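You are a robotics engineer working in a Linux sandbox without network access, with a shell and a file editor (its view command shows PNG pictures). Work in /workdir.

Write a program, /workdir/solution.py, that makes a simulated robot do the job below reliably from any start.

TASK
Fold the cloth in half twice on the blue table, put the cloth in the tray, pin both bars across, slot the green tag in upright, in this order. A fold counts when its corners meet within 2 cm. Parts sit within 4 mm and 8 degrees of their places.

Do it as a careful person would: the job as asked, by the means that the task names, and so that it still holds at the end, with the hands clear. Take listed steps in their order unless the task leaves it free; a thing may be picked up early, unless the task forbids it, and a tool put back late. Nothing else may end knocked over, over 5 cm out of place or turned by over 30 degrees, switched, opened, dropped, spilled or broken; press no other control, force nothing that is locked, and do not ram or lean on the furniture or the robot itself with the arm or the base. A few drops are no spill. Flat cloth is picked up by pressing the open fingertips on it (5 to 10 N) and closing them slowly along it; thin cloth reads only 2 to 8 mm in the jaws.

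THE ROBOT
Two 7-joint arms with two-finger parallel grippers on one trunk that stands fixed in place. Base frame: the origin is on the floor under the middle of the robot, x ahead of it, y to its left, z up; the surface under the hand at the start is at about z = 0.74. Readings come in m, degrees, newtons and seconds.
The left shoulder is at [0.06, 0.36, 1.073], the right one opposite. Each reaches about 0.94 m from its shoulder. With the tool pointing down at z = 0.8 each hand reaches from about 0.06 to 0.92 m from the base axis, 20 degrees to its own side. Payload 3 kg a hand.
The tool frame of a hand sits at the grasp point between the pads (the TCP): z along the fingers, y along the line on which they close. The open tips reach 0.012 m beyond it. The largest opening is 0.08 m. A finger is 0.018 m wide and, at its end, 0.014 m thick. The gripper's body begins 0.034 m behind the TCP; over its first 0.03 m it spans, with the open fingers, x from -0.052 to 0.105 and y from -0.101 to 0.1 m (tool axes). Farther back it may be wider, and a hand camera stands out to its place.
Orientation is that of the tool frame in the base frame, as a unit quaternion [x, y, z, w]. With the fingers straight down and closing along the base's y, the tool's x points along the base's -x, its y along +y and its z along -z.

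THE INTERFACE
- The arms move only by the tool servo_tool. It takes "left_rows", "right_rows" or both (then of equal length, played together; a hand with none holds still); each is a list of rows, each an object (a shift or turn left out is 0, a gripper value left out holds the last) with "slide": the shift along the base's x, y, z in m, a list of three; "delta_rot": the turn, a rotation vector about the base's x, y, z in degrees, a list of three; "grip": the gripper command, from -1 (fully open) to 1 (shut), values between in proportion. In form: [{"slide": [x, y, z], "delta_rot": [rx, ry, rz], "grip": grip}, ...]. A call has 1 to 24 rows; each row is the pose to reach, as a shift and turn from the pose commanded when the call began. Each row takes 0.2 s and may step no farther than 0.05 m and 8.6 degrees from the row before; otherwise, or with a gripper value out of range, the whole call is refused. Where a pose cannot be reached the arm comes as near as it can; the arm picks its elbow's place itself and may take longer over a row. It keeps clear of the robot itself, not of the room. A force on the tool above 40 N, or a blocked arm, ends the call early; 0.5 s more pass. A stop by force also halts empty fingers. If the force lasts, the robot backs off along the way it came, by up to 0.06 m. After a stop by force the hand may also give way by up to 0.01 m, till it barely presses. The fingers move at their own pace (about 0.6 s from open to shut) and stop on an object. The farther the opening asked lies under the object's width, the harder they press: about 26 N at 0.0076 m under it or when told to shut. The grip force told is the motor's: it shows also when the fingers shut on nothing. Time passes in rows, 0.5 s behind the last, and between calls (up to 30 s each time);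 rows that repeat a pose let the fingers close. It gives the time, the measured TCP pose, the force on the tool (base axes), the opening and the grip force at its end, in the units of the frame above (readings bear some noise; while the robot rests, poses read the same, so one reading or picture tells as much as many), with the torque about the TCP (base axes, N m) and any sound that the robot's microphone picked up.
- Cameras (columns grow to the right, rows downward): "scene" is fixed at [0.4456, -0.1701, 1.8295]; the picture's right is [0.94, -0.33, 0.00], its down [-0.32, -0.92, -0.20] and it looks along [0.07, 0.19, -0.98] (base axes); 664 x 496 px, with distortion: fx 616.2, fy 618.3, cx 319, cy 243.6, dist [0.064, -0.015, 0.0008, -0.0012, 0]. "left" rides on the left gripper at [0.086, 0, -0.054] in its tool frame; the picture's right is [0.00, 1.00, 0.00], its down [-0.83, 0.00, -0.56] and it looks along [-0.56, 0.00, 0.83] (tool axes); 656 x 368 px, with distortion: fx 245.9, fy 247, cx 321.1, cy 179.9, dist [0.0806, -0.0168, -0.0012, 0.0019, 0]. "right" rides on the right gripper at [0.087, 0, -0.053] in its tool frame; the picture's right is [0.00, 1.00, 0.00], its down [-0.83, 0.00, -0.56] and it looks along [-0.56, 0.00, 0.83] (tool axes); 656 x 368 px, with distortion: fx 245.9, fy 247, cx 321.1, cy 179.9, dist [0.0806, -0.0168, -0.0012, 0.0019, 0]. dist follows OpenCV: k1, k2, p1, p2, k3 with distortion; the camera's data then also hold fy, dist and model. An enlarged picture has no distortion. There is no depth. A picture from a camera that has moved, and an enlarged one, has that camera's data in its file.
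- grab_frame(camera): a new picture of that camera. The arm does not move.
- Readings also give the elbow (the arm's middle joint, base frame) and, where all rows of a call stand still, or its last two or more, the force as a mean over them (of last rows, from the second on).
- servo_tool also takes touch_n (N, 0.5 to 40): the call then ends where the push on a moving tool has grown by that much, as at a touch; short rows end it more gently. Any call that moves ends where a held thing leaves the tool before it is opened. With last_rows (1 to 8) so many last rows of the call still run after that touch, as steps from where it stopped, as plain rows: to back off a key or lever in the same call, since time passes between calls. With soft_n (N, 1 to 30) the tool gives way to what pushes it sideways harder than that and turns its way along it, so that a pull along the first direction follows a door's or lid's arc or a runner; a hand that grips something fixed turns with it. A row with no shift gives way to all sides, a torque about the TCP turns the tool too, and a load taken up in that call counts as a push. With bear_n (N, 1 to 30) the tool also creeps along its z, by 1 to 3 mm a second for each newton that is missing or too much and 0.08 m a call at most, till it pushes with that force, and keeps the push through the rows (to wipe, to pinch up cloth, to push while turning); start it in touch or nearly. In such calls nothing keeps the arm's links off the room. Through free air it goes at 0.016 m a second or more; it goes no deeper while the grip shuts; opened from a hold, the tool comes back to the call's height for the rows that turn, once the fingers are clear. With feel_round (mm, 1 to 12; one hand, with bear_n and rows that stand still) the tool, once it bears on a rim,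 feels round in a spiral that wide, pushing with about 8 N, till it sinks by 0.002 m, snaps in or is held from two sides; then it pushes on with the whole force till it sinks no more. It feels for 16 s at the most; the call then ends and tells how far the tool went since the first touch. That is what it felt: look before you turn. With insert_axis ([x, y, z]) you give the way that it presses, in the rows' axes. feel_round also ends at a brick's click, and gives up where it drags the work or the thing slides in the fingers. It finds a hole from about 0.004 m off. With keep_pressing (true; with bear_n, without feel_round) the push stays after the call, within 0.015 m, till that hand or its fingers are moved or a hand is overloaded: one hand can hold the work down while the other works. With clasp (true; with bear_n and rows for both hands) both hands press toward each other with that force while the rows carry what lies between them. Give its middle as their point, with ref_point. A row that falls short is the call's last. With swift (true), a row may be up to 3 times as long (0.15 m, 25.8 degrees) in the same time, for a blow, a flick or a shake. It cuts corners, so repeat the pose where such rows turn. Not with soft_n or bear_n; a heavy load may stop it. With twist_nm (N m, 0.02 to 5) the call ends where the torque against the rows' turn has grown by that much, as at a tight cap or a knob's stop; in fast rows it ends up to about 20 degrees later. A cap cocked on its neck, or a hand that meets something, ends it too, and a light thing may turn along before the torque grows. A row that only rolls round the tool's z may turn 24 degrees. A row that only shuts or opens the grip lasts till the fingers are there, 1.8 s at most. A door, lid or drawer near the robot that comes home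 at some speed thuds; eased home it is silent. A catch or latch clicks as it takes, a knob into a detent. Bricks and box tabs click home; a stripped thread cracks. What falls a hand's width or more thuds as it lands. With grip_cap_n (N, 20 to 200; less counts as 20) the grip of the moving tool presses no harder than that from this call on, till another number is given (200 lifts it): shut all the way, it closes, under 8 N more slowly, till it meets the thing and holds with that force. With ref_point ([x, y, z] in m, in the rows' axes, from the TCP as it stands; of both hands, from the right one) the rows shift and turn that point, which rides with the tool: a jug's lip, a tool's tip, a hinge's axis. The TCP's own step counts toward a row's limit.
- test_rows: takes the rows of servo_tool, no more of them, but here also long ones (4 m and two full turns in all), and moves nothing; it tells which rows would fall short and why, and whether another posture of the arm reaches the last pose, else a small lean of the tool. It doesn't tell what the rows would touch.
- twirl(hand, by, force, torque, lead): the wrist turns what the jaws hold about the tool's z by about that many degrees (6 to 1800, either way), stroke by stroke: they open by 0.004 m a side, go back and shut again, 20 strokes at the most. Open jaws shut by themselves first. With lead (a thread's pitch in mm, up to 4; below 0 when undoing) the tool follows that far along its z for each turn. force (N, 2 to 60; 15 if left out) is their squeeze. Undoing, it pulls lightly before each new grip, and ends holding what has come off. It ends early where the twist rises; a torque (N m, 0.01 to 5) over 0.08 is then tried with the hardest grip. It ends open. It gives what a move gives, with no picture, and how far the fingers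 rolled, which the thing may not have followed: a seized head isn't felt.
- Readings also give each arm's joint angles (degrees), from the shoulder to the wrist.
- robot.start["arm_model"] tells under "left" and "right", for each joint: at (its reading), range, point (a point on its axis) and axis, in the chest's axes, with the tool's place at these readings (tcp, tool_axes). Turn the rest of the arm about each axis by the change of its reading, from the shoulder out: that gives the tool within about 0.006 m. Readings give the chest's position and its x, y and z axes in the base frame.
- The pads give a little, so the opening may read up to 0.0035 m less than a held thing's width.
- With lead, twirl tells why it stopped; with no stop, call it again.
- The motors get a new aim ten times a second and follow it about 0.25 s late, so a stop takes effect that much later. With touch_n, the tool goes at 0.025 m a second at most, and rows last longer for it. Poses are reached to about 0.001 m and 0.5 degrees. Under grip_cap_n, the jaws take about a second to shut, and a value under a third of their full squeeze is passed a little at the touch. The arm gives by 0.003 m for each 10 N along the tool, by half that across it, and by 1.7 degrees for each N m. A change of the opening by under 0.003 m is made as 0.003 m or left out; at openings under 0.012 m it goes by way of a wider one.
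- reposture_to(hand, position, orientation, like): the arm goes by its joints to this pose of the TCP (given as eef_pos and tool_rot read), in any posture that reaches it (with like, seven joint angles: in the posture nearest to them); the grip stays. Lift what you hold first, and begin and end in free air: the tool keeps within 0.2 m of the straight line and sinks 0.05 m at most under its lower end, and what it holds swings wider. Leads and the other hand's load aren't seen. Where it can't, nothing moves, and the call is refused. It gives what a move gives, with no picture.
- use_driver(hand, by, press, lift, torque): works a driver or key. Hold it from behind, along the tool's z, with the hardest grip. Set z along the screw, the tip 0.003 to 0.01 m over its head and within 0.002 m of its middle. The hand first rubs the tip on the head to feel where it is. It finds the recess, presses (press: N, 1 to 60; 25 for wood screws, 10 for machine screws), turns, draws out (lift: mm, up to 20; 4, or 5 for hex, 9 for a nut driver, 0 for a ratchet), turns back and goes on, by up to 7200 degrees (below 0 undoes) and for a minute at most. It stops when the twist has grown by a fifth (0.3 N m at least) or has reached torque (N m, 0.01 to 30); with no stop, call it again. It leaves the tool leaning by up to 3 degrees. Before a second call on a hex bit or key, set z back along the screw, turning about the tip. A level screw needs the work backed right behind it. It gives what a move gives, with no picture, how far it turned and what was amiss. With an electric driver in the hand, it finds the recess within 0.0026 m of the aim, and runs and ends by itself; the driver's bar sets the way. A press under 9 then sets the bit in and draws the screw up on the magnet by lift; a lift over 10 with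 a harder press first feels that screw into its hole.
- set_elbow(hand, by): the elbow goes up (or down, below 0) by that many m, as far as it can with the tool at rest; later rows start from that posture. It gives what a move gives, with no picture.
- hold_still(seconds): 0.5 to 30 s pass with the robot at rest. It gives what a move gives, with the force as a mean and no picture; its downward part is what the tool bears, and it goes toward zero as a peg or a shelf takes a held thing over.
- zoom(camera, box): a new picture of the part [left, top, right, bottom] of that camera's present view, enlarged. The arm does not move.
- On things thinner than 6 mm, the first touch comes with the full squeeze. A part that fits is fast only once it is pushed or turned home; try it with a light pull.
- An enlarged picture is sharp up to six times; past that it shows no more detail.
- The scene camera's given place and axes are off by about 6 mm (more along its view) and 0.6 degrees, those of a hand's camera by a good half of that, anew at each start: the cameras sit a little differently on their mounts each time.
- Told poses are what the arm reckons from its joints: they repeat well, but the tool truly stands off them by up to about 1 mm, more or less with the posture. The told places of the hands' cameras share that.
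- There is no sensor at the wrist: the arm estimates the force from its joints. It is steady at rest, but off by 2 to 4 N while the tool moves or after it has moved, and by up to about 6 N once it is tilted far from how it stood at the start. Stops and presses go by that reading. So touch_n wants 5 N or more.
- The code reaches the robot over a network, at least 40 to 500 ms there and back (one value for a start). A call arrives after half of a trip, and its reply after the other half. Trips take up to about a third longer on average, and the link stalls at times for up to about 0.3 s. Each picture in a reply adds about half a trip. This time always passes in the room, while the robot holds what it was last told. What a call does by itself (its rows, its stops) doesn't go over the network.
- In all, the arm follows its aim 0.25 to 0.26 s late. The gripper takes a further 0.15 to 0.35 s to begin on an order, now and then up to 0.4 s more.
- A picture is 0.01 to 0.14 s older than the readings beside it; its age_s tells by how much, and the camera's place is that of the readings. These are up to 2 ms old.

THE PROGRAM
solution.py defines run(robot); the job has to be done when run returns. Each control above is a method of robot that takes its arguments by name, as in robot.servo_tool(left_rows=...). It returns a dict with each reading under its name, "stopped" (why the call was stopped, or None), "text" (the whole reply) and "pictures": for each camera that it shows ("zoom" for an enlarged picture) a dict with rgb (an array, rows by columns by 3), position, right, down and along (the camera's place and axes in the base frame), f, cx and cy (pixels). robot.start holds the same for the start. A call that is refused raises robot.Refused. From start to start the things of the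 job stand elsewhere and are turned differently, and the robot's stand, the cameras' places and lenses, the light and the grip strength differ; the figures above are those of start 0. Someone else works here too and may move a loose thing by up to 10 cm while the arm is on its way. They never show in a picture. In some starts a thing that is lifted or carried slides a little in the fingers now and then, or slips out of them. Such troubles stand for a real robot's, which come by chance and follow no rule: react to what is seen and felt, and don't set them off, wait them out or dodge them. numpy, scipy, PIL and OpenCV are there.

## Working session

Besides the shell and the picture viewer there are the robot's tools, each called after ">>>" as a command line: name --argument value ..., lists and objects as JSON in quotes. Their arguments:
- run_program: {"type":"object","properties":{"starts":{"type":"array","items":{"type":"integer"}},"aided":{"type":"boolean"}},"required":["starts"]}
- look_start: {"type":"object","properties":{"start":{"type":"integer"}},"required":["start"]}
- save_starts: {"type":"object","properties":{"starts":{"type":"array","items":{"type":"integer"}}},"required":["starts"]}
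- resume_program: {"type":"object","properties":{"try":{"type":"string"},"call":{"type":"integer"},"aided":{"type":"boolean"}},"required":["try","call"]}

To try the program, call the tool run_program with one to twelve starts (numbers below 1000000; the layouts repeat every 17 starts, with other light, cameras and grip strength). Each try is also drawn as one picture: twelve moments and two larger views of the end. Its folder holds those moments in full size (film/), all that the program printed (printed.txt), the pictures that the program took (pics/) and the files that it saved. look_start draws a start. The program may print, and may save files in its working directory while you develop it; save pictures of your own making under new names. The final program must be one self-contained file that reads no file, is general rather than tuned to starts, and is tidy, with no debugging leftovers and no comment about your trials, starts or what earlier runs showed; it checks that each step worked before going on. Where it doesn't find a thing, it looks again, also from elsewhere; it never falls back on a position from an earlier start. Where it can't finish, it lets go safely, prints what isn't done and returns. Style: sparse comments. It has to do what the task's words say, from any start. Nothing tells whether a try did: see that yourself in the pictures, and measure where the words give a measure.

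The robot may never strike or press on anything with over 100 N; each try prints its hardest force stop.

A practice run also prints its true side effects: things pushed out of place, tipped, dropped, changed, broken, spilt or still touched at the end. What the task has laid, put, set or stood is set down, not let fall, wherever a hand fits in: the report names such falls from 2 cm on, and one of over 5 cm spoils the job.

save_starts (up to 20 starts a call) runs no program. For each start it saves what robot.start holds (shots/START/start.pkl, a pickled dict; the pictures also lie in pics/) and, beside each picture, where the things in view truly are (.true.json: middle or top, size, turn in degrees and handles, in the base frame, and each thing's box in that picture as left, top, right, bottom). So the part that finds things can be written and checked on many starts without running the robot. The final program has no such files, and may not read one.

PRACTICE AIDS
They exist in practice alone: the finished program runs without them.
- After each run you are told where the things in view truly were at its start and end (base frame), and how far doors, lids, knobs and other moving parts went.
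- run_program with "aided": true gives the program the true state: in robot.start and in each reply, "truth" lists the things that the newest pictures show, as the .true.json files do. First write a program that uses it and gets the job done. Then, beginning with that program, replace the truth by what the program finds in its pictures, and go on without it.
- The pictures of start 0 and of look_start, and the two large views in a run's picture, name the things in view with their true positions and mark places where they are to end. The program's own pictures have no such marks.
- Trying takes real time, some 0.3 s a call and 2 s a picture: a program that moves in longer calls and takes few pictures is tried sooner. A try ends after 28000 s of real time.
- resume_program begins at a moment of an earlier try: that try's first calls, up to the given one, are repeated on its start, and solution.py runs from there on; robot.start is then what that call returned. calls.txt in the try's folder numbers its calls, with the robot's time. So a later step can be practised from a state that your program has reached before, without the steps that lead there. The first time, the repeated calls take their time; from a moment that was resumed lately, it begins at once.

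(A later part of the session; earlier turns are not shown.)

```bash
cd /workdir && ls && cat mk.sh && wc -l src/* && cat src/a_base.py && cat src/dbg.py
```

```text
__pycache__
ck
crop.py
dev
ed.py
geo.py
last.sh
lg.sh
mk.sh
mont.py
p.py
pics
res.sh
runs
shots
solution.py
src
src_bak1
src_bak2
src_bak3
src_bak4
start0
t_a.py
t_c.py
t_cal.py
t_gap.py
t_ik.py
t_ik2.py
t_lib.py
t_s.py
t_st.py
t_tab.py
t_tip.py
t_tip2.py
t_tip3.py
t_tray.py
t_v.py
view
#!/bin/bash
# dev build: mk.sh extra files
cd /workdir; cat src/a_base.py src/dbg.py src/b_see.py src/c_find.py src/d_arms.py src/e_job.py "$@" > solution.py; python -m py_compile solution.py
  142 src/a_base.py
  142 src/b_see.py
  245 src/c_find.py
  151 src/d_arms.py
   77 src/dbg.py
  643 src/e_job.py
 1400 total
"""Fold a cloth twice, lay it in the tray, pin both bars across it and slot the green tag in.

The second fold is made over one of the bars, which then carries the cloth to the tray.
"""
import re
from contextlib import suppress
from itertools import permutations

import cv2
import numpy as np
from scipy.ndimage import map_coordinates, median_filter
from scipy.optimize import least_squares
from scipy.spatial.transform import Rotation

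X, Y, Z = np.eye(3)
HANDS = ("left", "right")
SIDE = {"left": 1, "right": -1}
SHOULDER = {"left": np.array([0.06, 0.36, 1.073]), "right": np.array([0.06, -0.36, 1.073])}
CAMERA = np.array([0.086, 0, -0.054])
FINGER_ROW = 228
STRETCH = 0.70

TABLE = 0.74
CLOTH = (0.26, 0.36)
BAR = (0.25, 0.022)
BAR_HEIGHT = 0.016
HOLE = 0.113
BAR_GRIP = TABLE + 0.0145
BAR_PITCH = -6
ROD_GRIP = 0.085
ROD_LEAD = 0.017
SPAN = 0.16
EDGE = 0.195
LEGS = 0.33
HANG = 0.965
MEET = 0.02
TRAY = (0.257, 0.207)
RIM = TABLE + 0.035
PINS = (-0.05, 0.05)
POCKET = -0.135
TAG = (0.05, 0.07)
TAG_THICKNESS = 0.004
TAG_TOP = TABLE + 0.075
TAG_GRIP = TAG_TOP - 0.012


class GiveUp(Exception):
    """The job cannot be finished."""


class Mishap(Exception):
    """A move did not go as planned; the step may be tried again."""


def vec(*values):
    return np.array(values, float)


def unit(v):
    return v / np.linalg.norm(v)


def level(p, z):
    return vec(p[0], p[1], z)


def heading(yaw):
    return vec(np.cos(np.radians(yaw)), np.sin(np.radians(yaw)), 0)


def bearing(v):
    return float(np.degrees(np.arctan2(v[1], v[0])))


def wrap(angle, period=360):
    return (angle + period / 2) % period - period / 2


def spin(axis, angle):
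    return Rotation.from_rotvec(axis * angle, degrees=True)


def facing(yaw, pitch=0.0):
    """Fingers down and closing across `yaw`; the camera rides behind, and rises with `pitch`."""
    return spin(Z, yaw) * spin(Y, pitch + 180)


def yaw_of(turn):
    return bearing(turn.apply(Y)) - 90


def wrist_yaw(hand, turn):
    """The yaw of a turn, counted within the range that this wrist can sweep."""
    centre = -90 if hand == "left" else 70
    return centre + wrap(yaw_of(turn) - centre)


def opposed(hand, course, pitch):
    """The turn with which the hands face each other, the right one looking along `course`."""
    return facing(course - 180 * (hand == "left"), pitch)


def walk(offsets, step):
    """Evenly spaced points along a chain of offsets from the origin."""
    chain = np.array([np.zeros(3), *offsets])
    way = np.r_[0, np.cumsum(np.linalg.norm(np.diff(chain, axis=0), axis=1))]
    marks = np.linspace(0, way[-1], int(np.ceil(way[-1] / step)) + 1)[1:]
    return np.transpose([np.interp(marks, way, part) for part in chain.T])


def opening(width):
    return float(np.clip(1 - width / 0.04, -1, 1))


def outside(a, b, size):
    """Signed distance from the outline of a centred rectangle."""
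    return np.maximum(np.abs(a) - size[0] / 2, np.abs(b) - size[1] / 2)


def gap_to(points, thing, size):
    """Signed distance from the outline of a thing, given as (middle, heading)."""
    offset = points - thing[0]
    return outside(offset @ heading(thing[1]), offset @ heading(thing[1] + 90), size)


def stretch(hand, position, turn):
    """How far the wrist is from the shoulder in this pose."""
    along = turn.apply(Z)
    offset = position - 0.207 * along - SHOULDER[hand]
    return float(np.hypot(offset @ along, np.linalg.norm(np.cross(offset, along)) - 0.088))


def leaning(hand, position, turn, pivot, axis=None, most=40):
    """The pose, swung about the pivot no further than it takes to bring it within reach."""
    outward = np.cross(level(pivot - SHOULDER[hand], 0), Z)
    axis = unit(outward) if axis is None else axis * np.sign(axis @ outward)
    for angle in range(most + 1):
        swing = spin(axis, angle)
        pose = pivot + swing.apply(position - pivot), swing * turn
        if stretch(hand, *pose) <= STRETCH:
            break
    return pose


import pickle
np.set_printoptions(precision=2, suppress=True, linewidth=200)
_LOG = open("log.txt", "w")
_S = dict(n=0, truth=[], t=0)
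def note(*a):
    _LOG.write("%6.1f " % _S["t"] + " ".join(str(x) for x in a) + "\n"); _LOG.flush()
def moved(arms, rows, stop):
    _S["t"] = arms.reading["time_s"]; _S["truth"] = arms.reading.get("truth") or []
    note("  mv", " | ".join("%s %s w%.1f F%s J%s" % (h[0], (arms.pose(h)[0] * 1000).round(1), arms.width(h) * 1000, np.round(arms.reading[h + "_wrist_force"]).astype(int), np.round(arms.reading[h + "_joint angles"]).astype(int)) for h in rows), ("STOP " + stop[:80]) if stop else "")
    if stop == "out of reach": note("STOP", [l for l in arms.reading["text"].split("\n") if "reach" in l], [arms.reading[h + "_joint angles"] for h in rows])
def saw(arms, camera, reply, name=""):
    _S["n"] += 1; _S["truth"] = reply.get("truth") or []
    pic = reply["pictures"].get("zoom") or reply["pictures"][camera]
    base = "%03d_%s%s" % (_S["n"], camera[0], name); note("  pic", base)
    cv2.imwrite(base + ".png", pic["rgb"][:, :, ::-1])
    pickle.dump(dict(pic, rgb=None, truth=_S["truth"], mount=arms.mount.get(camera), poses={h: arms.pose(h) for h in HANDS}, widths={h: arms.width(h) for h in HANDS}), open(base + ".pkl", "wb"))
def truths(name): return [t for t in _S["truth"] if t["name"] == name]
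def check(job, what, *a):
    mm = lambda p, q: ((np.array(p) - q)[:2] * 1000).round(1)
    if what in ("survey", "tray") and job.tray:
        for t in truths("tray"):
            if "top" in t: note("ERR tray", mm(job.tray[0], t["top"]), round(job.tray[1] - t["yaw"] - 90, 2))
    if what in ("survey", "tag") and job.tag:
        for t in truths("green tag"): note("ERR tag", mm(job.tag[0], t["centre"]), round(wrap(job.tag[1] - t["yaw"], 180), 1))
    if what == "survey":
        note("survey", job.corner, job.cloth, job.tray, job.tag, job.bars)
        for t in truths("blue table"): note("ERR corner", job.corner is not None and mm(job.corner, vec(*t["top"]) - vec(0.299, 0.665, 0)))
    if what == "bar":
        for t in truths("keeper bar"):
            if np.linalg.norm(mm(a[0], t["centre"])) < 30: note("ERR bar", mm(a[0], t["centre"]), round(wrap(a[1] - t["yaw"], 180), 1))
    if what == "held":
        p, q = job.arms.pose(a[0]); yaw = bearing(q.apply(Y)) - 90
        for t in truths("keeper bar") + truths("green tag"):
            d = spin(Z, -yaw).apply(vec(*t["centre"]) - p)
            if abs(d[1]) < 0.02 and np.linalg.norm(d) < 0.13: note("HELD", t["name"], (d * 1000).round(1), "yaw", round(wrap(t["yaw"] - yaw, 180), 1), "tilt", t["tilt"], t["foot_top_z"])
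    if what == "ends":
        for t in truths("cloth"):
            k = np.array(t["own_corners"]); k = k[np.argsort(-k[:, 1])]
            note("ERR ends", [None if a[0][h] is None else mm(a[0][h], q.mean(0)) for h, q in zip(HANDS, (k[:2], k[2:]))])
def corners(job):
    for cam in (None, "left", "right", "scene"):
        if cam: job.arms.view(cam)
        for t in truths("cloth"): return np.array(t["own_corners"]), t
def strip(job, name):
    if "truth" not in job.arms.reading: return
    k, t = corners(job)
    note("REL %6s" % name, "L", ((k[0] - k[3]) * 1000).round(), "R", ((k[1] - k[2]) * 1000).round(), "from rod", job.rod and ((k.mean(0) - job.rod[0]) * 1000).round(), "top", t["top_z"])
def flat(job, name):
    if "truth" not in job.arms.reading: return
    k, t = corners(job); l, r = job.arms.pose("left")[0], job.arms.pose("right")[0]; f = lambda a: ((a) * 1000).round().astype(int)
    note("FLAT %6s" % name, "L in/out", f(level(k[0] - l, k[0][2] - TABLE)), f(level(k[3] - l, k[3][2] - TABLE)), "R", f(level(k[1] - r, k[1][2] - TABLE)), f(level(k[2] - r, k[2][2] - TABLE)), "h", f(l[2] - TABLE))
def say(job, name):
    if "truth" not in job.arms.reading: return
    k, t = corners(job); k = k[[3, 0, 1, 2]]; r, q = job.arms.pose("right"); u = heading(yaw_of(q)); v = np.cross(u, Z)
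    gap = max(np.linalg.norm(k[i] - k[j]) for i in range(4) for j in range(i)) * 1000
    f = lambda a: " ".join("%4.0f" % (x * 1000) for x in a)
    note("REL %-7s" % name, "x", f((k - r) @ v), "| u", f((k - r) @ u), "| L", f(r[2] - k[:, 2]), "| GAP %.0f" % gap, "top", t["top_z"], "p%d" % _S["n"])
class Counted:
    def __init__(s, robot): s.r = robot; s.n = 0; s.start = robot.start; s.Refused = robot.Refused; s.last = robot.start
    def __getattr__(s, name):
        def call(**k):
            s.n += 1; s.last = getattr(s.r, name)(**k); return s.last
        return call
def ckey(r): return "/workdir/ck/%.1f_%.4f_%.4f.pkl" % (r["time_s"], r["left_eef_pos"][0], r["right_eef_pos"][1])
def steps(robot, job, plan):
    import glob
    first = 0
    if robot.start["time_s"] > 0:
        name, state, arms = pickle.load(open(min(glob.glob(ckey(robot.start).split("_")[0] + "_*"), key=lambda f: np.abs(np.array(f[:-4].split("_")[1:], float) - np.array(ckey(robot.start)[:-4].split("_")[1:], float)).sum()), "rb")); first = [p[0] for p in plan].index(name)
        job.__dict__.update(state); job.arms.__dict__.update(arms); note("RESUMED", name)
    for name, step in plan[first:]:
        if robot.n:
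            job.arms.reading = robot.hold_still(seconds=0.5)
            pickle.dump((name, {k: v for k, v in job.__dict__.items() if k != "arms"}, {k: v for k, v in job.arms.__dict__.items() if k not in ("robot", "reading")}), open(ckey(robot.last), "wb"))
        note("STEP", name, "call", robot.n); step()
```

```bash
cd /workdir && cat src/b_see.py
```

```text
class View:
    """A picture and its camera; `mount` corrects the camera's told turn (rad) and place (m)."""

    def __init__(self, picture, mount=np.zeros(6), jaws=np.inf):
        self.picture, self.rgb, self.jaws = picture, picture["rgb"].astype(np.float32), jaws
        self.remount(mount)

    def remount(self, mount):
        told = np.array([self.picture[k] for k in ("right", "down", "along")], float)
        self.axes = Rotation.from_rotvec(mount[:3]).as_matrix() @ told
        self.eye = np.array(self.picture["position"], float) + mount[3:] @ told

    def project(self, points):
        c = self.picture
        k1, k2, p1, p2, k3 = c.get("dist", np.zeros(5))
        q = (points - self.eye) @ self.axes.T
        x, y = np.clip(np.moveaxis(q[..., :2] / np.maximum(q[..., 2:], 1e-6), -1, 0), -1.6, 1.6)
        r = x * x + y * y
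        gain = 1 + r * (k1 + r * (k2 + r * k3))
        return (c["cx"] + c["f"] * (x * gain + 2 * p1 * x * y + p2 * (r + 2 * x * x)),
                c["cy"] + c.get("fy", c["f"]) * (y * gain + 2 * p2 * x * y + p1 * (r + 2 * y * y)))

    def shows(self, points):
        u, v = self.project(points)
        clear = (v < FINGER_ROW) | (np.abs(u - self.picture["cx"]) < 1170 * (self.jaws - 0.02))
        return clear & (u > 1) & (v > 1) & (u < self.rgb.shape[1] - 2) & (v < self.rgb.shape[0] - 2)


class Plan:
    """A view redrawn to scale on a plane: rows run along `first`, columns along `second`."""

    def __init__(self, view, centre, reach, step, first=X, second=None):
        self.centre, self.step, self.first = centre, step, first
        self.second = np.cross(Z, first) if second is None else second
        self.half = np.round(np.array(reach) / step).astype(int)
        self.points = self.at(*np.indices(2 * self.half + 1))
        u, v = (a.astype(np.float32) for a in view.project(self.points))
        self.rgb = np.maximum(cv2.remap(view.rgb, u, v, cv2.INTER_CUBIC, borderMode=cv2.BORDER_REPLICATE), 1)
        self.seen = view.shows(self.points)

    def at(self, row, column):
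        return self.centre + self.step * (np.multiply.outer(row - self.half[0], self.first)
                                          + np.multiply.outer(column - self.half[1], self.second))

    def index(self, points):
        return [(points - self.centre) @ axis / self.step + half
                for axis, half in zip((self.first, self.second), self.half)]

    def blur(self, image, sigma):
        return cv2.GaussianBlur(image.astype(np.float32), (0, 0), sigma / self.step)

    def match(self, image, shape, reach, turns):
        """The best place and turn of a template shape(along, across), and its score."""
        span = np.arange(-int(reach / self.step), int(reach / self.step) + 1) * self.step
        a, b = np.meshgrid(span, span, indexing="ij")
        image = (image * self.seen).astype(np.float32)
        best = None
        for turn in turns:
            c, s, _ = heading(turn)
            kernel = shape(c * a + s * b, c * b - s * a).astype(np.float32)
            score = cv2.filter2D(image, -1, kernel / np.abs(kernel).sum(), borderType=cv2.BORDER_CONSTANT)
            if best is None or score.max() > best[2]:
                best = (self.at(*np.unravel_index(score.argmax(), score.shape)),
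                        bearing(self.first) + turn, float(score.max()))
        return best


def ramp(x, low, high):
    return np.clip((x - low) / (high - low), 0, 1)


def contrast(rgb, first, second):
    return (rgb[..., first] - rgb[..., second]) / (rgb[..., first] + rgb[..., second] + 8)


def blueness(rgb):
    return ramp(contrast(rgb, 2, 0), -0.02, 0.06) * ramp(rgb[..., 2], 45, 70)


def yellowness(rgb):
    return ramp(contrast(rgb, 1, 2), 0.2, 0.32) * (np.abs(contrast(rgb, 0, 1) - 0.07) < 0.12)


def greenness(rgb):
    return ramp(np.minimum(contrast(rgb, 1, 0), contrast(rgb, 1, 2)), 0.05, 0.15)


def tint(plan, first, second):
    rgb = plan.blur(plan.rgb, 0.0004) + 4
    return np.log(rgb[..., first] / rgb[..., second])


def patches(mask, least):
    """The mask without its specks of fewer pixels."""
    _, labels, stats, _ = cv2.connectedComponentsWithStats(mask.astype(np.uint8))
    return (labels > 0) & (stats[labels, cv2.CC_STAT_AREA] >= least)


def table_colour(plan):
    blue = plan.seen & (contrast(plan.rgb, 2, 0) > 0.07)
    return np.median(plan.rgb[blue if blue.any() else ...].reshape(-1, 3), axis=0)


def edge_shape(size, width):
    def shape(a, b):
        d = outside(a, b, size) / width
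        return -d * np.exp(-d * d)
    return shape


def find_mount(views, middle, yaw):
    """The camera correction under which all views of the flat cloth agree, if there is one."""
    def mismatch(mount):
        samples = []
        for view, plan, layer, (eye, axes) in zip(views, plans, layers, told):
            view.remount(mount)
            rays = (points - view.eye) @ view.axes.T @ axes
            hits = eye + rays * (middle[2] - eye[2]) / rays[:, 2:]
            samples.append(map_coordinates(layer, plan.index(hits), order=1, mode="nearest"))
        return np.concatenate([(samples[i] - samples[j])[shown[i] & shown[j]]
                               for i in range(len(views)) for j in range(i)])

    middle, half = level(middle, TABLE + 0.002), np.array(CLOTH) / 2
    told = [(view.eye, view.axes) for view in views]
    plans = [Plan(view, middle, half + 0.05, 0.001, heading(yaw)) for view in views]
    lights = [np.log(plan.rgb[..., 0] + plan.rgb[..., 2] + 10) for plan in plans]
    grid = (slice(35, -35, 3),) * 2
    points = plans[0].points[grid].reshape(-1, 3)
    shown = [(plan.blur(plan.seen, 0.008) > 0.97)[grid].ravel() for plan in plans]
    usual = np.repeat([0.006, 0.003], 3)
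    for mount in np.r_[np.zeros((1, 6)), 2 * np.diag(usual), -2 * np.diag(usual)]:
        for sigma, doubt in ((0.006, 4), (0.002, 1)):
            layers = [plan.blur(light, sigma) - plan.blur(light, 2.5 * sigma) for plan, light in zip(plans, lights)]
            layers = [layer / layer[grid].ravel()[seen].std() for layer, seen in zip(layers, shown)]
            mount = least_squares(lambda m: np.r_[mismatch(m), doubt * m / usual], mount, x_scale=usual,
                                  loss="soft_l1", f_scale=0.5, max_nfev=12).x
        if np.std(mismatch(mount)) < 0.45:
            note("mismatch", np.std(mismatch(mount)))  # dbg
            return mount
    return None
```

```bash
cd /workdir && cat src/c_find.py
```

```text
def cloth_cover(plan):
    """1 on the cloth, white and stripes alike, and 0 on the table."""
    blue, table = plan.rgb[..., 2], table_colour(plan)[2]
    white = np.percentile(blue[plan.seen], 97) if plan.seen.any() else 255
    cover = ramp(blue, 0.7 * table + 0.3 * white, 0.4 * table + 0.6 * white + 1)
    return cover * (contrast(plan.rgb, 2, 0) > -0.1)


def find_table(view):
    """The blue table's near right corner."""
    def shape(a, b):
        d = np.maximum(-a, -b) / 0.008
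        return -d * np.exp(-d * d)

    plan = Plan(view, vec(0.4, -0.33, TABLE), (0.3, 0.35), 0.003)
    place, _, score = plan.match(blueness(plan.rgb), shape, 0.2, [0])
    return place if score > 0.2 else None


def find_cloth(view, near, reach, width=CLOTH[0]):
    """The middle and the turn of the cloth, lying open or as a strip of that width."""
    plan = Plan(view, level(near, TABLE + 0.002), np.array(CLOTH) / 2 + reach + 0.03, 0.003)
    cover = plan.blur(cloth_cover(plan), 0.003)
    place, yaw, score = plan.match(cover, edge_shape((width, CLOTH[1]), 0.02), 0.26, range(-30, 31, 2))
    return (place, yaw) if score > 0.25 else None


def find_cloth_end(view, near, outward, width):
    """The middle of a short edge of the flat cloth, if it is as wide as it should be."""
    plan = Plan(view, level(near, TABLE + 0.002), (0.07, width / 2 + 0.04), 0.0005, outward)
    cover = (plan.blur(cloth_cover(plan), 0.001) > 0.5).astype(np.uint8)
    labels = cv2.connectedComponents(cv2.morphologyEx(cover, cv2.MORPH_CLOSE, np.ones((21, 21))))[1]
    cover = (labels > 0) & (labels == labels[20, plan.half[1]])
    rows, columns = np.nonzero(cv2.morphologyEx(cover.astype(np.uint8), cv2.MORPH_OPEN, np.ones((13, 13))))
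    corners = []
    for side in (-1, 1):
        column = plan.half[1] + side * width / 2 / plan.step
        reach = rows + side * columns
        if not len(reach):
            return None
        tip = reach > reach.max() - 0.008 / plan.step
        corner = rows[tip].max(), side * (side * columns[tip]).max()
        if np.hypot(corner[0] - plan.half[0], corner[1] - column) > 0.05 / plan.step or not plan.seen[corner]:
            return None
        corners.append(plan.at(*corner))
    note("  end width", round(np.linalg.norm(corners[0] - corners[1]) * 1000))  # dbg
    return (corners[0] + corners[1]) / 2 if abs(np.linalg.norm(corners[0] - corners[1]) - width) < 0.015 else None


def find_leg_tip(view, near, along):
    """Where the outermost corner of a leg that hangs over the table appears, in the level plane through `near`."""
    plan = Plan(view, near, (0.06, 0.022), 0.0004, along)
    shade = cv2.blur(tint(plan, 2, 0), (1, 3))
    table = np.maximum(median_filter(shade, (1, 25)), np.percentile(shade, 70) - 0.15)
    cloth = cv2.morphologyEx(((shade < table - 0.05) & plan.seen).astype(np.uint8), cv2.MORPH_CLOSE, np.ones((9, 7)))
    rows, columns = np.nonzero(patches(cloth, 300))
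    if not len(rows) or rows.max() > len(shade) - 10:
        raise Mishap("the cloth is not seen hanging from the rod")
    return plan.at(rows.max() - 1, columns[rows > rows.max() - 0.008 / plan.step].mean())


def find_hem(view, near, along):
    """The striped hems of a leg that has been laid down: their outermost end, midway between the layers."""
    plan = Plan(view, near, (0.045, 0.045), 0.0004, along, np.cross(along, Z))
    shade = tint(plan, 2, 1)
    ground = np.median(shade[-30:])
    stripes = patches((shade > ground + max(0.1, 0.5 * (np.percentile(shade, 99.5) - ground))) & plan.seen, 120)
    stripes[:, np.argmax(stripes.sum(0) > 15) + int(0.02 / plan.step):] = False
    rows = np.nonzero(stripes.any(1))[0]
    if len(rows) < 25:
        raise Mishap("the hem is not seen where it was laid")
    edge = stripes[rows].argmax(1)
    note("  hem", plan.at(rows.max(), np.median(edge[-8:])) * 1000, plan.at(rows.max(), np.percentile(edge[-60:], 15)) * 1000)  # dbg
    return plan.at(rows.max(), (np.median(edge[-8:]) + np.percentile(edge[-60:], 15)) / 2)


def corner_gap(view, hem, along):
    """How far apart the folded cloth's corners lie, given where the lower pair was laid.

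    The top corner, white on white, is told by the first stripe that has no other one close behind it.
    """
    ahead = np.cross(along, Z)
    plan = Plan(view, hem + 0.025 * ahead + 0.004 * Z, (0.04, 0.06), 0.0004, along, ahead)
    red, shade = plan.blur(plan.rgb[..., 0], 0.0005), tint(plan, 2, 0)
    bright = red > np.percentile(red, 85)
    white = patches((red > 0.8 * np.median(red[bright])) & (shade < np.median(shade[bright]) + 0.07), 400)
    if not white.any():
        return np.inf
    inside = cv2.morphologyEx(np.pad(white, 40).astype(np.uint8), cv2.MORPH_CLOSE, np.ones((1, 31)))[40:-40, 40:-40] > 0
    count, labels = cv2.connectedComponents(patches(inside & (shade > np.median(shade[white]) + 0.2), 150).astype(np.uint8))
    ends = []
    for label in range(1, count):
        rows, columns = np.nonzero(labels == label)
        if rows.min() < 10:
            ends.append(plan.at(rows.max(), columns[rows > rows.max() - 25].mean()))
    ends.sort(key=lambda end: end @ ahead)
    tops = [end - 0.008 * ahead for end, following in zip(ends, ends[1:]) if (following - end) @ ahead > 0.0195]
    rows, columns = np.nonzero(white)
    outermost = np.argmax(rows - columns)
    corners = np.array([hem, hem - 0.014 * along - 0.002 * ahead, plan.at(rows[outermost], columns[outermost]), *tops[:1]])[:, :2]
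    global DBG; DBG = plan, white, labels, corners  # dbg
    note("REL corners", ((corners - hem[:2]) * 1000).round().tolist())  # dbg
    return np.linalg.norm(corners[:, None] - corners, axis=2).max() if tops else np.inf


def find_tray(view, near, reach):
    """The middle of the tray's rim and its turn: first by its grey outline, then by the rim's bright line."""
    def rim_line(a, b):
        return np.exp(-(outside(a, b, TRAY) / 0.002) ** 2) * ((np.abs(a) < 0.11) | (np.abs(b) < 0.085))

    def misfit(pose):
        points = place + vec(pose[0], pose[1], 0) + spin(Z, yaw + pose[2]).apply(rim * (1 + pose[3]))
        return 1 - map_coordinates(lines, plan.index(points), order=1)

    plan = Plan(view, level(near, RIM), np.array(TRAY) / 2 + reach + 0.02, 0.002)
    tint = contrast(plan.rgb, 2, 0) / max(contrast(table_colour(plan), 2, 0), 0.05)
    grey = (1 - ramp(tint, 0.35, 0.75)) * (1 - cloth_cover(plan))
    place, yaw, score = plan.match(grey - 0.5, edge_shape(TRAY, 0.008), 0.18, range(-36, 37, 2))
    if score < 0.14:
        return None
    s0 = score  # dbg
    plan = Plan(view, place, np.array(TRAY) / 2 + 0.02, 0.001, heading(yaw))
    light = np.log(plan.rgb[..., 0] + plan.rgb[..., 1] + 10)
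    lines = np.clip(plan.blur(light, 0.001) - plan.blur(light, 0.003), -0.1, 0.1) * 10
    place, yaw, score = plan.match(lines, rim_line, 0.145, np.arange(-2, 2.1, 0.5))
    if score < 0.25:
        return None
    t = np.linspace(-0.42, 0.42, 80)
    rim = np.concatenate([np.c_[a + 0 * t, b + 0 * t, 0 * t] for a, b in ((t, 0.5), (t, -0.5), (0.5, t), (-0.5, t))])
    rim *= (*TRAY, 0)
    pose = least_squares(misfit, np.zeros(4), x_scale=(0.001, 0.001, 0.5, 0.01)).x
    note("tray", round(s0, 2), round(score, 2), pose * (1000, 1000, 1, 100))  # dbg
    return place + vec(pose[0], pose[1], 0), yaw + pose[2]


def find_bars(view, near, reach):
    """The middles and headings of the bars that lie flat on the table."""
    plan = Plan(view, level(near, TABLE + BAR_HEIGHT), (reach + 0.13,) * 2, 0.003)
    yellow, bars = yellowness(plan.rgb), []
    for _ in range(2):
        place, yaw, score = plan.match(yellow, edge_shape(BAR, 0.012), 0.15, range(0, 180, 3))
        if score < 0.17:
            break
        yellow[gap_to(plan.points, (place, yaw), BAR) < 0.004] = 0
        bars.append((place, yaw))
        note("bar", round(score, 2))  # dbg
    return bars


def find_hole(view, near, axis=X, across=None):
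    """The middle of a bar's hole, in the plane of its top face."""
    def shape(a, b):
        r = np.hypot(a, b)
        ring, disc = (r > 0.0055) & (r < 0.009), r < 0.0045
        return ring / ring.sum() - disc / disc.sum()

    plan = Plan(view, near, (0.026, 0.02), 0.00025, axis, across)
    paint = plan.rgb[..., 0] - 0.5 * plan.rgb[..., 2]
    place, _, score = plan.match(ramp(paint / max(np.percentile(paint, 90), 60), 0.5, 0.8), shape, 0.009, [0])
    note("  hole score", round(score, 2))  # dbg
    return place if score > 0.27 else None


def refine_bar(view, middle, course):
    """A bar's middle and heading by its two holes."""
    first, second = (find_hole(view, middle + end * HOLE * heading(course), heading(course)) for end in (-1, 1))
    if first is None or second is None or abs(np.linalg.norm(second - first) - 2 * HOLE) > 0.007:
        return None
    return (first + second) / 2, bearing(second - first)


def find_rod(view, near, course):
    """The middle and heading of a bar of which only the near end shows from under the cloth."""
    def shape(a, b):
        d = np.maximum(-a, np.abs(b) - BAR[1] / 2) / 0.006
        return -d * np.exp(-d * d) * (a < 0.07)

    plan = Plan(view, near - 0.1 * heading(course), (0.15, 0.13), 0.0015, heading(course))
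    end, course, score = plan.match(yellowness(plan.rgb), shape, 0.075, range(-30, 31))
    note("  rod score", round(score, 2))  # dbg
    hole = find_hole(view, end + 0.012 * heading(course), heading(course)) if score > 0.25 else None
    return None if hole is None else (hole + HOLE * heading(course), course)


def find_sag(view, tip, ahead):
    """How far the lower edge of a rod's end face, seen from the front, lies under the given place."""
    plan = Plan(view, tip - 0.025 * Z, (0.045, 0.018), 0.0005, -Z, ahead)
    paint = (contrast(plan.rgb, 1, 2) > 0.45) & (yellowness(plan.rgb) > 0.5) & plan.seen
    rows = np.nonzero(paint.sum(1) > 0.008 / plan.step)[0]
    if len(rows) < 5:
        raise Mishap("the rod's tip is not to be seen")
    return (tip - plan.at(rows.max(), 0))[2]


def is_pinned(view, middle, course):
    """Whether both ends of a bar lie on the rim at this place, judged by its far top edge in a slanted view."""
    plan = Plan(view, level(middle, RIM + BAR_HEIGHT), (0.04, 0.15), 0.0005, heading(course - 90))
    yellow = patches((yellowness(plan.rgb) > 0.5) & plan.seen, 2000)
    rows, columns = np.nonzero(yellow)
    if not len(rows):
        return False
    across, along = (rows - plan.half[0]) * plan.step, (columns - plan.half[1]) * plan.step
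    edges = [across[np.abs(along - end * 0.09) < 0.008].max(initial=-1) - BAR[1] / 2 - 0.002 for end in (-1, 1)]
    note("REL pinned", np.round(np.array([*edges, along.min() + BAR[0] / 2, along.max() - BAR[0] / 2]) * 1000, 1))  # dbg
    return np.abs([*edges, (along.min() + along.max()) / 2]).max() < 0.005


def find_green(view, near, reach, step=0.002):
    """The outline of the largest green patch, in the level plane through `near`."""
    plan = Plan(view, near, (reach + 0.04,) * 2, step)
    green = ((plan.blur(greenness(plan.rgb), step) > 0.5) & plan.seen).astype(np.uint8)
    outlines = cv2.findContours(green, cv2.RETR_EXTERNAL, cv2.CHAIN_APPROX_NONE)[0]
    hull = max((cv2.convexHull(outline) for outline in outlines), key=cv2.contourArea, default=None)
    if hull is None or cv2.contourArea(hull) * step ** 2 < 1e-4:
        return None
    return plan.at(*hull[:, 0, ::-1].T)


def find_tag(view, near):
    """The middle and heading of the upright green tag's top edge, seen slantwise from one face."""
    ring = find_green(view, level(near, TAG_TOP), 0.04, 0.0004)
    if ring is None:
        return None
    away, sides = unit(level(ring.mean(0) - view.eye, 0)), []
    for a, b in permutations(ring, 2):
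        beyond = np.cross(Z, unit(b - a))
        if abs(np.linalg.norm(b - a) - TAG[0]) < 0.005 and beyond @ away > 0.3 and ((ring - a) @ beyond).max() < 0.002:
            sides.append((np.linalg.norm(b - a), (a + b) / 2 - 0.001 * beyond, bearing(b - a)))
    return max(sides, key=lambda side: side[0])[1:] if sides else None


def find_fallen_tag(view, near):
    """The middle of the green tag if it lies flat, and the heading of its top end, where the lettering is."""
    ring = find_green(view, level(near, TABLE + TAG_THICKNESS), 0.1, 0.001)
    if ring is None:
        return None
    centre, size, turn = cv2.minAreaRect(ring[:, :2].astype(np.float32))
    note("  fallen size", np.round(np.array(size) * 1000))  # dbg
    if np.abs(np.sort(size) - TAG).max() > 0.008:
        return None
    middle, course = level(centre, ring[0, 2]), turn + 90 * (size[1] > size[0])
    red = Plan(view, middle, (0.03, 0.02), 0.0005, heading(course)).rgb[..., 0]
    return middle, wrap(course + 180 * (red[:60].mean() > red[60:].mean()))
```

```bash
cd /workdir && cat src/d_arms.py
```

```text
class Arms:
    """Moves and cameras, in poses of the base frame."""

    def __init__(self, robot):
        self.robot, self.reading = robot, robot.start
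        self.aim = {hand: self.pose(hand) for hand in HANDS}
        self.mount = {hand: np.zeros(6) for hand in HANDS}

    def pose(self, hand):
        return vec(*self.reading[hand + "_eef_pos"]), Rotation.from_quat(self.reading[hand + "_tool_rot"])

    def width(self, hand):
        return self.reading[hand + "_grip_width"]

    def holds(self, hand):
        return self.reading[hand + "_grip_force"] > 5 and self.width(hand) > 0.001

    def play(self, paths, **options):
        """Runs rows of (position, turn, width or None); True if a touch ended them."""
        first, alarms = 0, 0
        while first < len(next(iter(paths.values()))):
            rows = {hand: path[first:first + 24] for hand, path in paths.items()}
            orders = {hand + "_rows": [self.row(hand, *row) for row in rows[hand]] for hand in rows}
            self.reading = self.robot.servo_tool(**orders, **options)
            stop = self.reading["stopped"] or ("out of reach" if "out of reach" in self.reading["text"] else "")
            for hand in rows:
                self.aim[hand] = self.pose(hand) if stop or "bear_n" in options else rows[hand][-1][:2]
            moved(self, rows, stop)  # dbg
            # Cloth that shifts in the jaws is reported as lost, though they still read its thickness.
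            alarm = re.search(r"row (\d+) \((\w+) hand\): the held thing left", stop)
            if alarm and self.width(alarm[2]) > 0.001 and alarms < 4:
                first, alarms = first + int(alarm[1]) - 1, alarms + 1
            elif "as much as was asked" in stop:
                return True
            elif stop:
                raise Mishap(stop)
            else:
                first += 24
        return False

    def row(self, hand, position, turn, width):
        start, start_turn = self.aim[hand]
        row = {"slide": (position - start).tolist(),
               "delta_rot": (turn * start_turn.inv()).as_rotvec(degrees=True).tolist()}
        return row if width is None else dict(row, grip=opening(width))

    def move(self, goals, step=0.04, width=None, rest=0, **options):
        """Takes hands straight to their (position, turn), never twisting a wrist the short way past its stop."""
        legs, count = {}, 1
        for hand, (position, turn) in goals.items():
            start, start_turn = self.aim[hand]
            yaws = wrist_yaw(hand, start_turn), wrist_yaw(hand, turn)
            tilt = spin(Z, -yaws[0]) * start_turn
            change = (spin(Z, -yaws[1]) * turn * tilt.inv()).as_rotvec(degrees=True)
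            legs[hand] = (start, position - start, yaws[0], yaws[1] - yaws[0], tilt, change)
            count = max(count, np.linalg.norm(position - start) / step,
                        (abs(yaws[1] - yaws[0]) + np.linalg.norm(change)) / 8)
        shares = list(np.linspace(0, 1, int(np.ceil(count)) + 1)[1:]) + [1] * rest
        return self.play({hand: [(start + t * way, spin(Z, yaw + t * twist) * spin(change, t) * tilt, width)
                                 for t in shares]
                          for hand, (start, way, yaw, twist, tilt, change) in legs.items()}, **options)

    def go(self, hand, position, turn=None, **options):
        return self.move({hand: (position, self.aim[hand][1] if turn is None else turn)}, **options)

    def shift(self, hands, way, **options):
        return self.move({hand: (self.aim[hand][0] + way, self.aim[hand][1]) for hand in hands}, **options)

    def trace(self, hands, offsets, step=0.012):
        """Shifts hands at an even pace through a chain of offsets from where they are."""
        self.play({hand: [(self.aim[hand][0] + point, self.aim[hand][1], None) for point in walk(offsets, step)]
                   for hand in hands})

    def between(self):
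        return (self.aim["left"][0] + self.aim["right"][0]) / 2

    def swing(self, hands, start, goal, angle, step=0.02, pace=4):
        """Gently carries a point of what the hands hold from start to goal, turning it about the upright."""
        angle = wrap(angle)
        count = int(np.pi / 2 * max(np.linalg.norm(goal - start) / step, abs(angle) / pace, 2))
        paths = {hand: [] for hand in hands}
        for t in [*(0.5 - 0.5 * np.cos(np.linspace(0, np.pi, count + 2)[1:])), 1, 1]:
            for hand in hands:
                position, turn = self.aim[hand]
                point = start + t * (goal - start) + spin(Z, t * angle).apply(position - start)
                paths[hand].append((*leaning(hand, point, spin(Z, t * angle) * turn, point), None))
        self.play(paths)

    def grip(self, hands, widths, **options):
        self.play({hand: [(*self.aim[hand], width) for width in widths] for hand in hands}, **options)

    def rise(self, hand, height):
        position, turn = self.aim[hand]
        if position[2] < height - 0.005:
            self.go(hand, level(position, height), step=0.025)

    def let_go(self, *hands):
        """Sets down what the hands hold, and lifts them off it."""
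        held = [hand for hand in hands if self.holds(hand)]
        drop = min((self.aim[hand][0][2] - BAR_GRIP for hand in held), default=0)
        if drop > 0.005:
            with suppress(Mishap):
                self.shift(held, -drop * Z, step=0.005, touch_n=8)
        for hand in hands:
            with suppress(Mishap):
                self.grip([hand], [np.clip(self.width(hand) + 0.012, 0.034, 0.08)] * 2)
            with suppress(Mishap):
                self.rise(hand, 0.88)

    def home(self, *hands):
        for hand in hands:
            self.rise(hand, 0.92)
        self.move({hand: (vec(0.42, SHOULDER[hand][1] * 1.4, 1.05), facing(0)) for hand in hands}, width=0.08)
        for hand in hands:
            self.settle(hand)

    def view(self, camera, fingers=True):
        reply = self.robot.grab_frame(camera=camera)
        picture = reply["pictures"][camera]
        saw(self, camera, reply)  # dbg
        if camera == "scene":
            return View(picture)
        return View(picture, self.mount[camera], self.width(camera) if fingers else np.inf)

    def zoom(self, hand, row):
        """An enlarged view round the middle of this row of the hand's picture."""
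        reply = self.robot.zoom(camera=hand, box=[200, row - 70, 440, row + 70])
        saw(self, hand, reply, "z")  # dbg
        return View(reply["pictures"]["zoom"], self.mount[hand])

    def settle(self, hand, pace=360):
        """Brings the elbow back over the line from shoulder to tool, where the joints have most room."""
        position, turn = self.aim[hand]
        joints, out = vec(*self.reading[hand + "_joint angles"]), bearing(position - SHOULDER[hand])
        change = vec(-SIDE[hand] * out, 0, 0, joints[3], 0, 45, SIDE[hand] * (wrist_yaw(hand, turn) - out)) - joints
        drift = np.abs(change[[0, 2, 4]]).max()
        for share in np.linspace(0, 1, int(np.ceil((drift - 15) / pace)) + 1)[1:] if drift > 15 else ():
            with suppress(self.robot.Refused):
                self.reading = self.robot.reposture_to(hand=hand, position=position.tolist(), orientation=turn.as_quat().tolist(),
                                                       like=(joints + share * change).tolist())
                moved(self, [hand], "settle")  # dbg

    def look(self, hand, target, yaw, pitch, distance, close=False, **options):
        """A view of the target by the hand's camera, which faces along `yaw`."""
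        turn, slant = facing(yaw, pitch), np.radians(25 - pitch)
        eye = target + distance * (Z * np.cos(slant) - heading(yaw) * np.sin(slant))
        self.rise(hand, 0.88)
        self.go(hand, *leaning(hand, eye - turn.apply(CAMERA), turn, target), rest=1, **options)
        return self.zoom(hand, 140) if close else self.view(hand)
```

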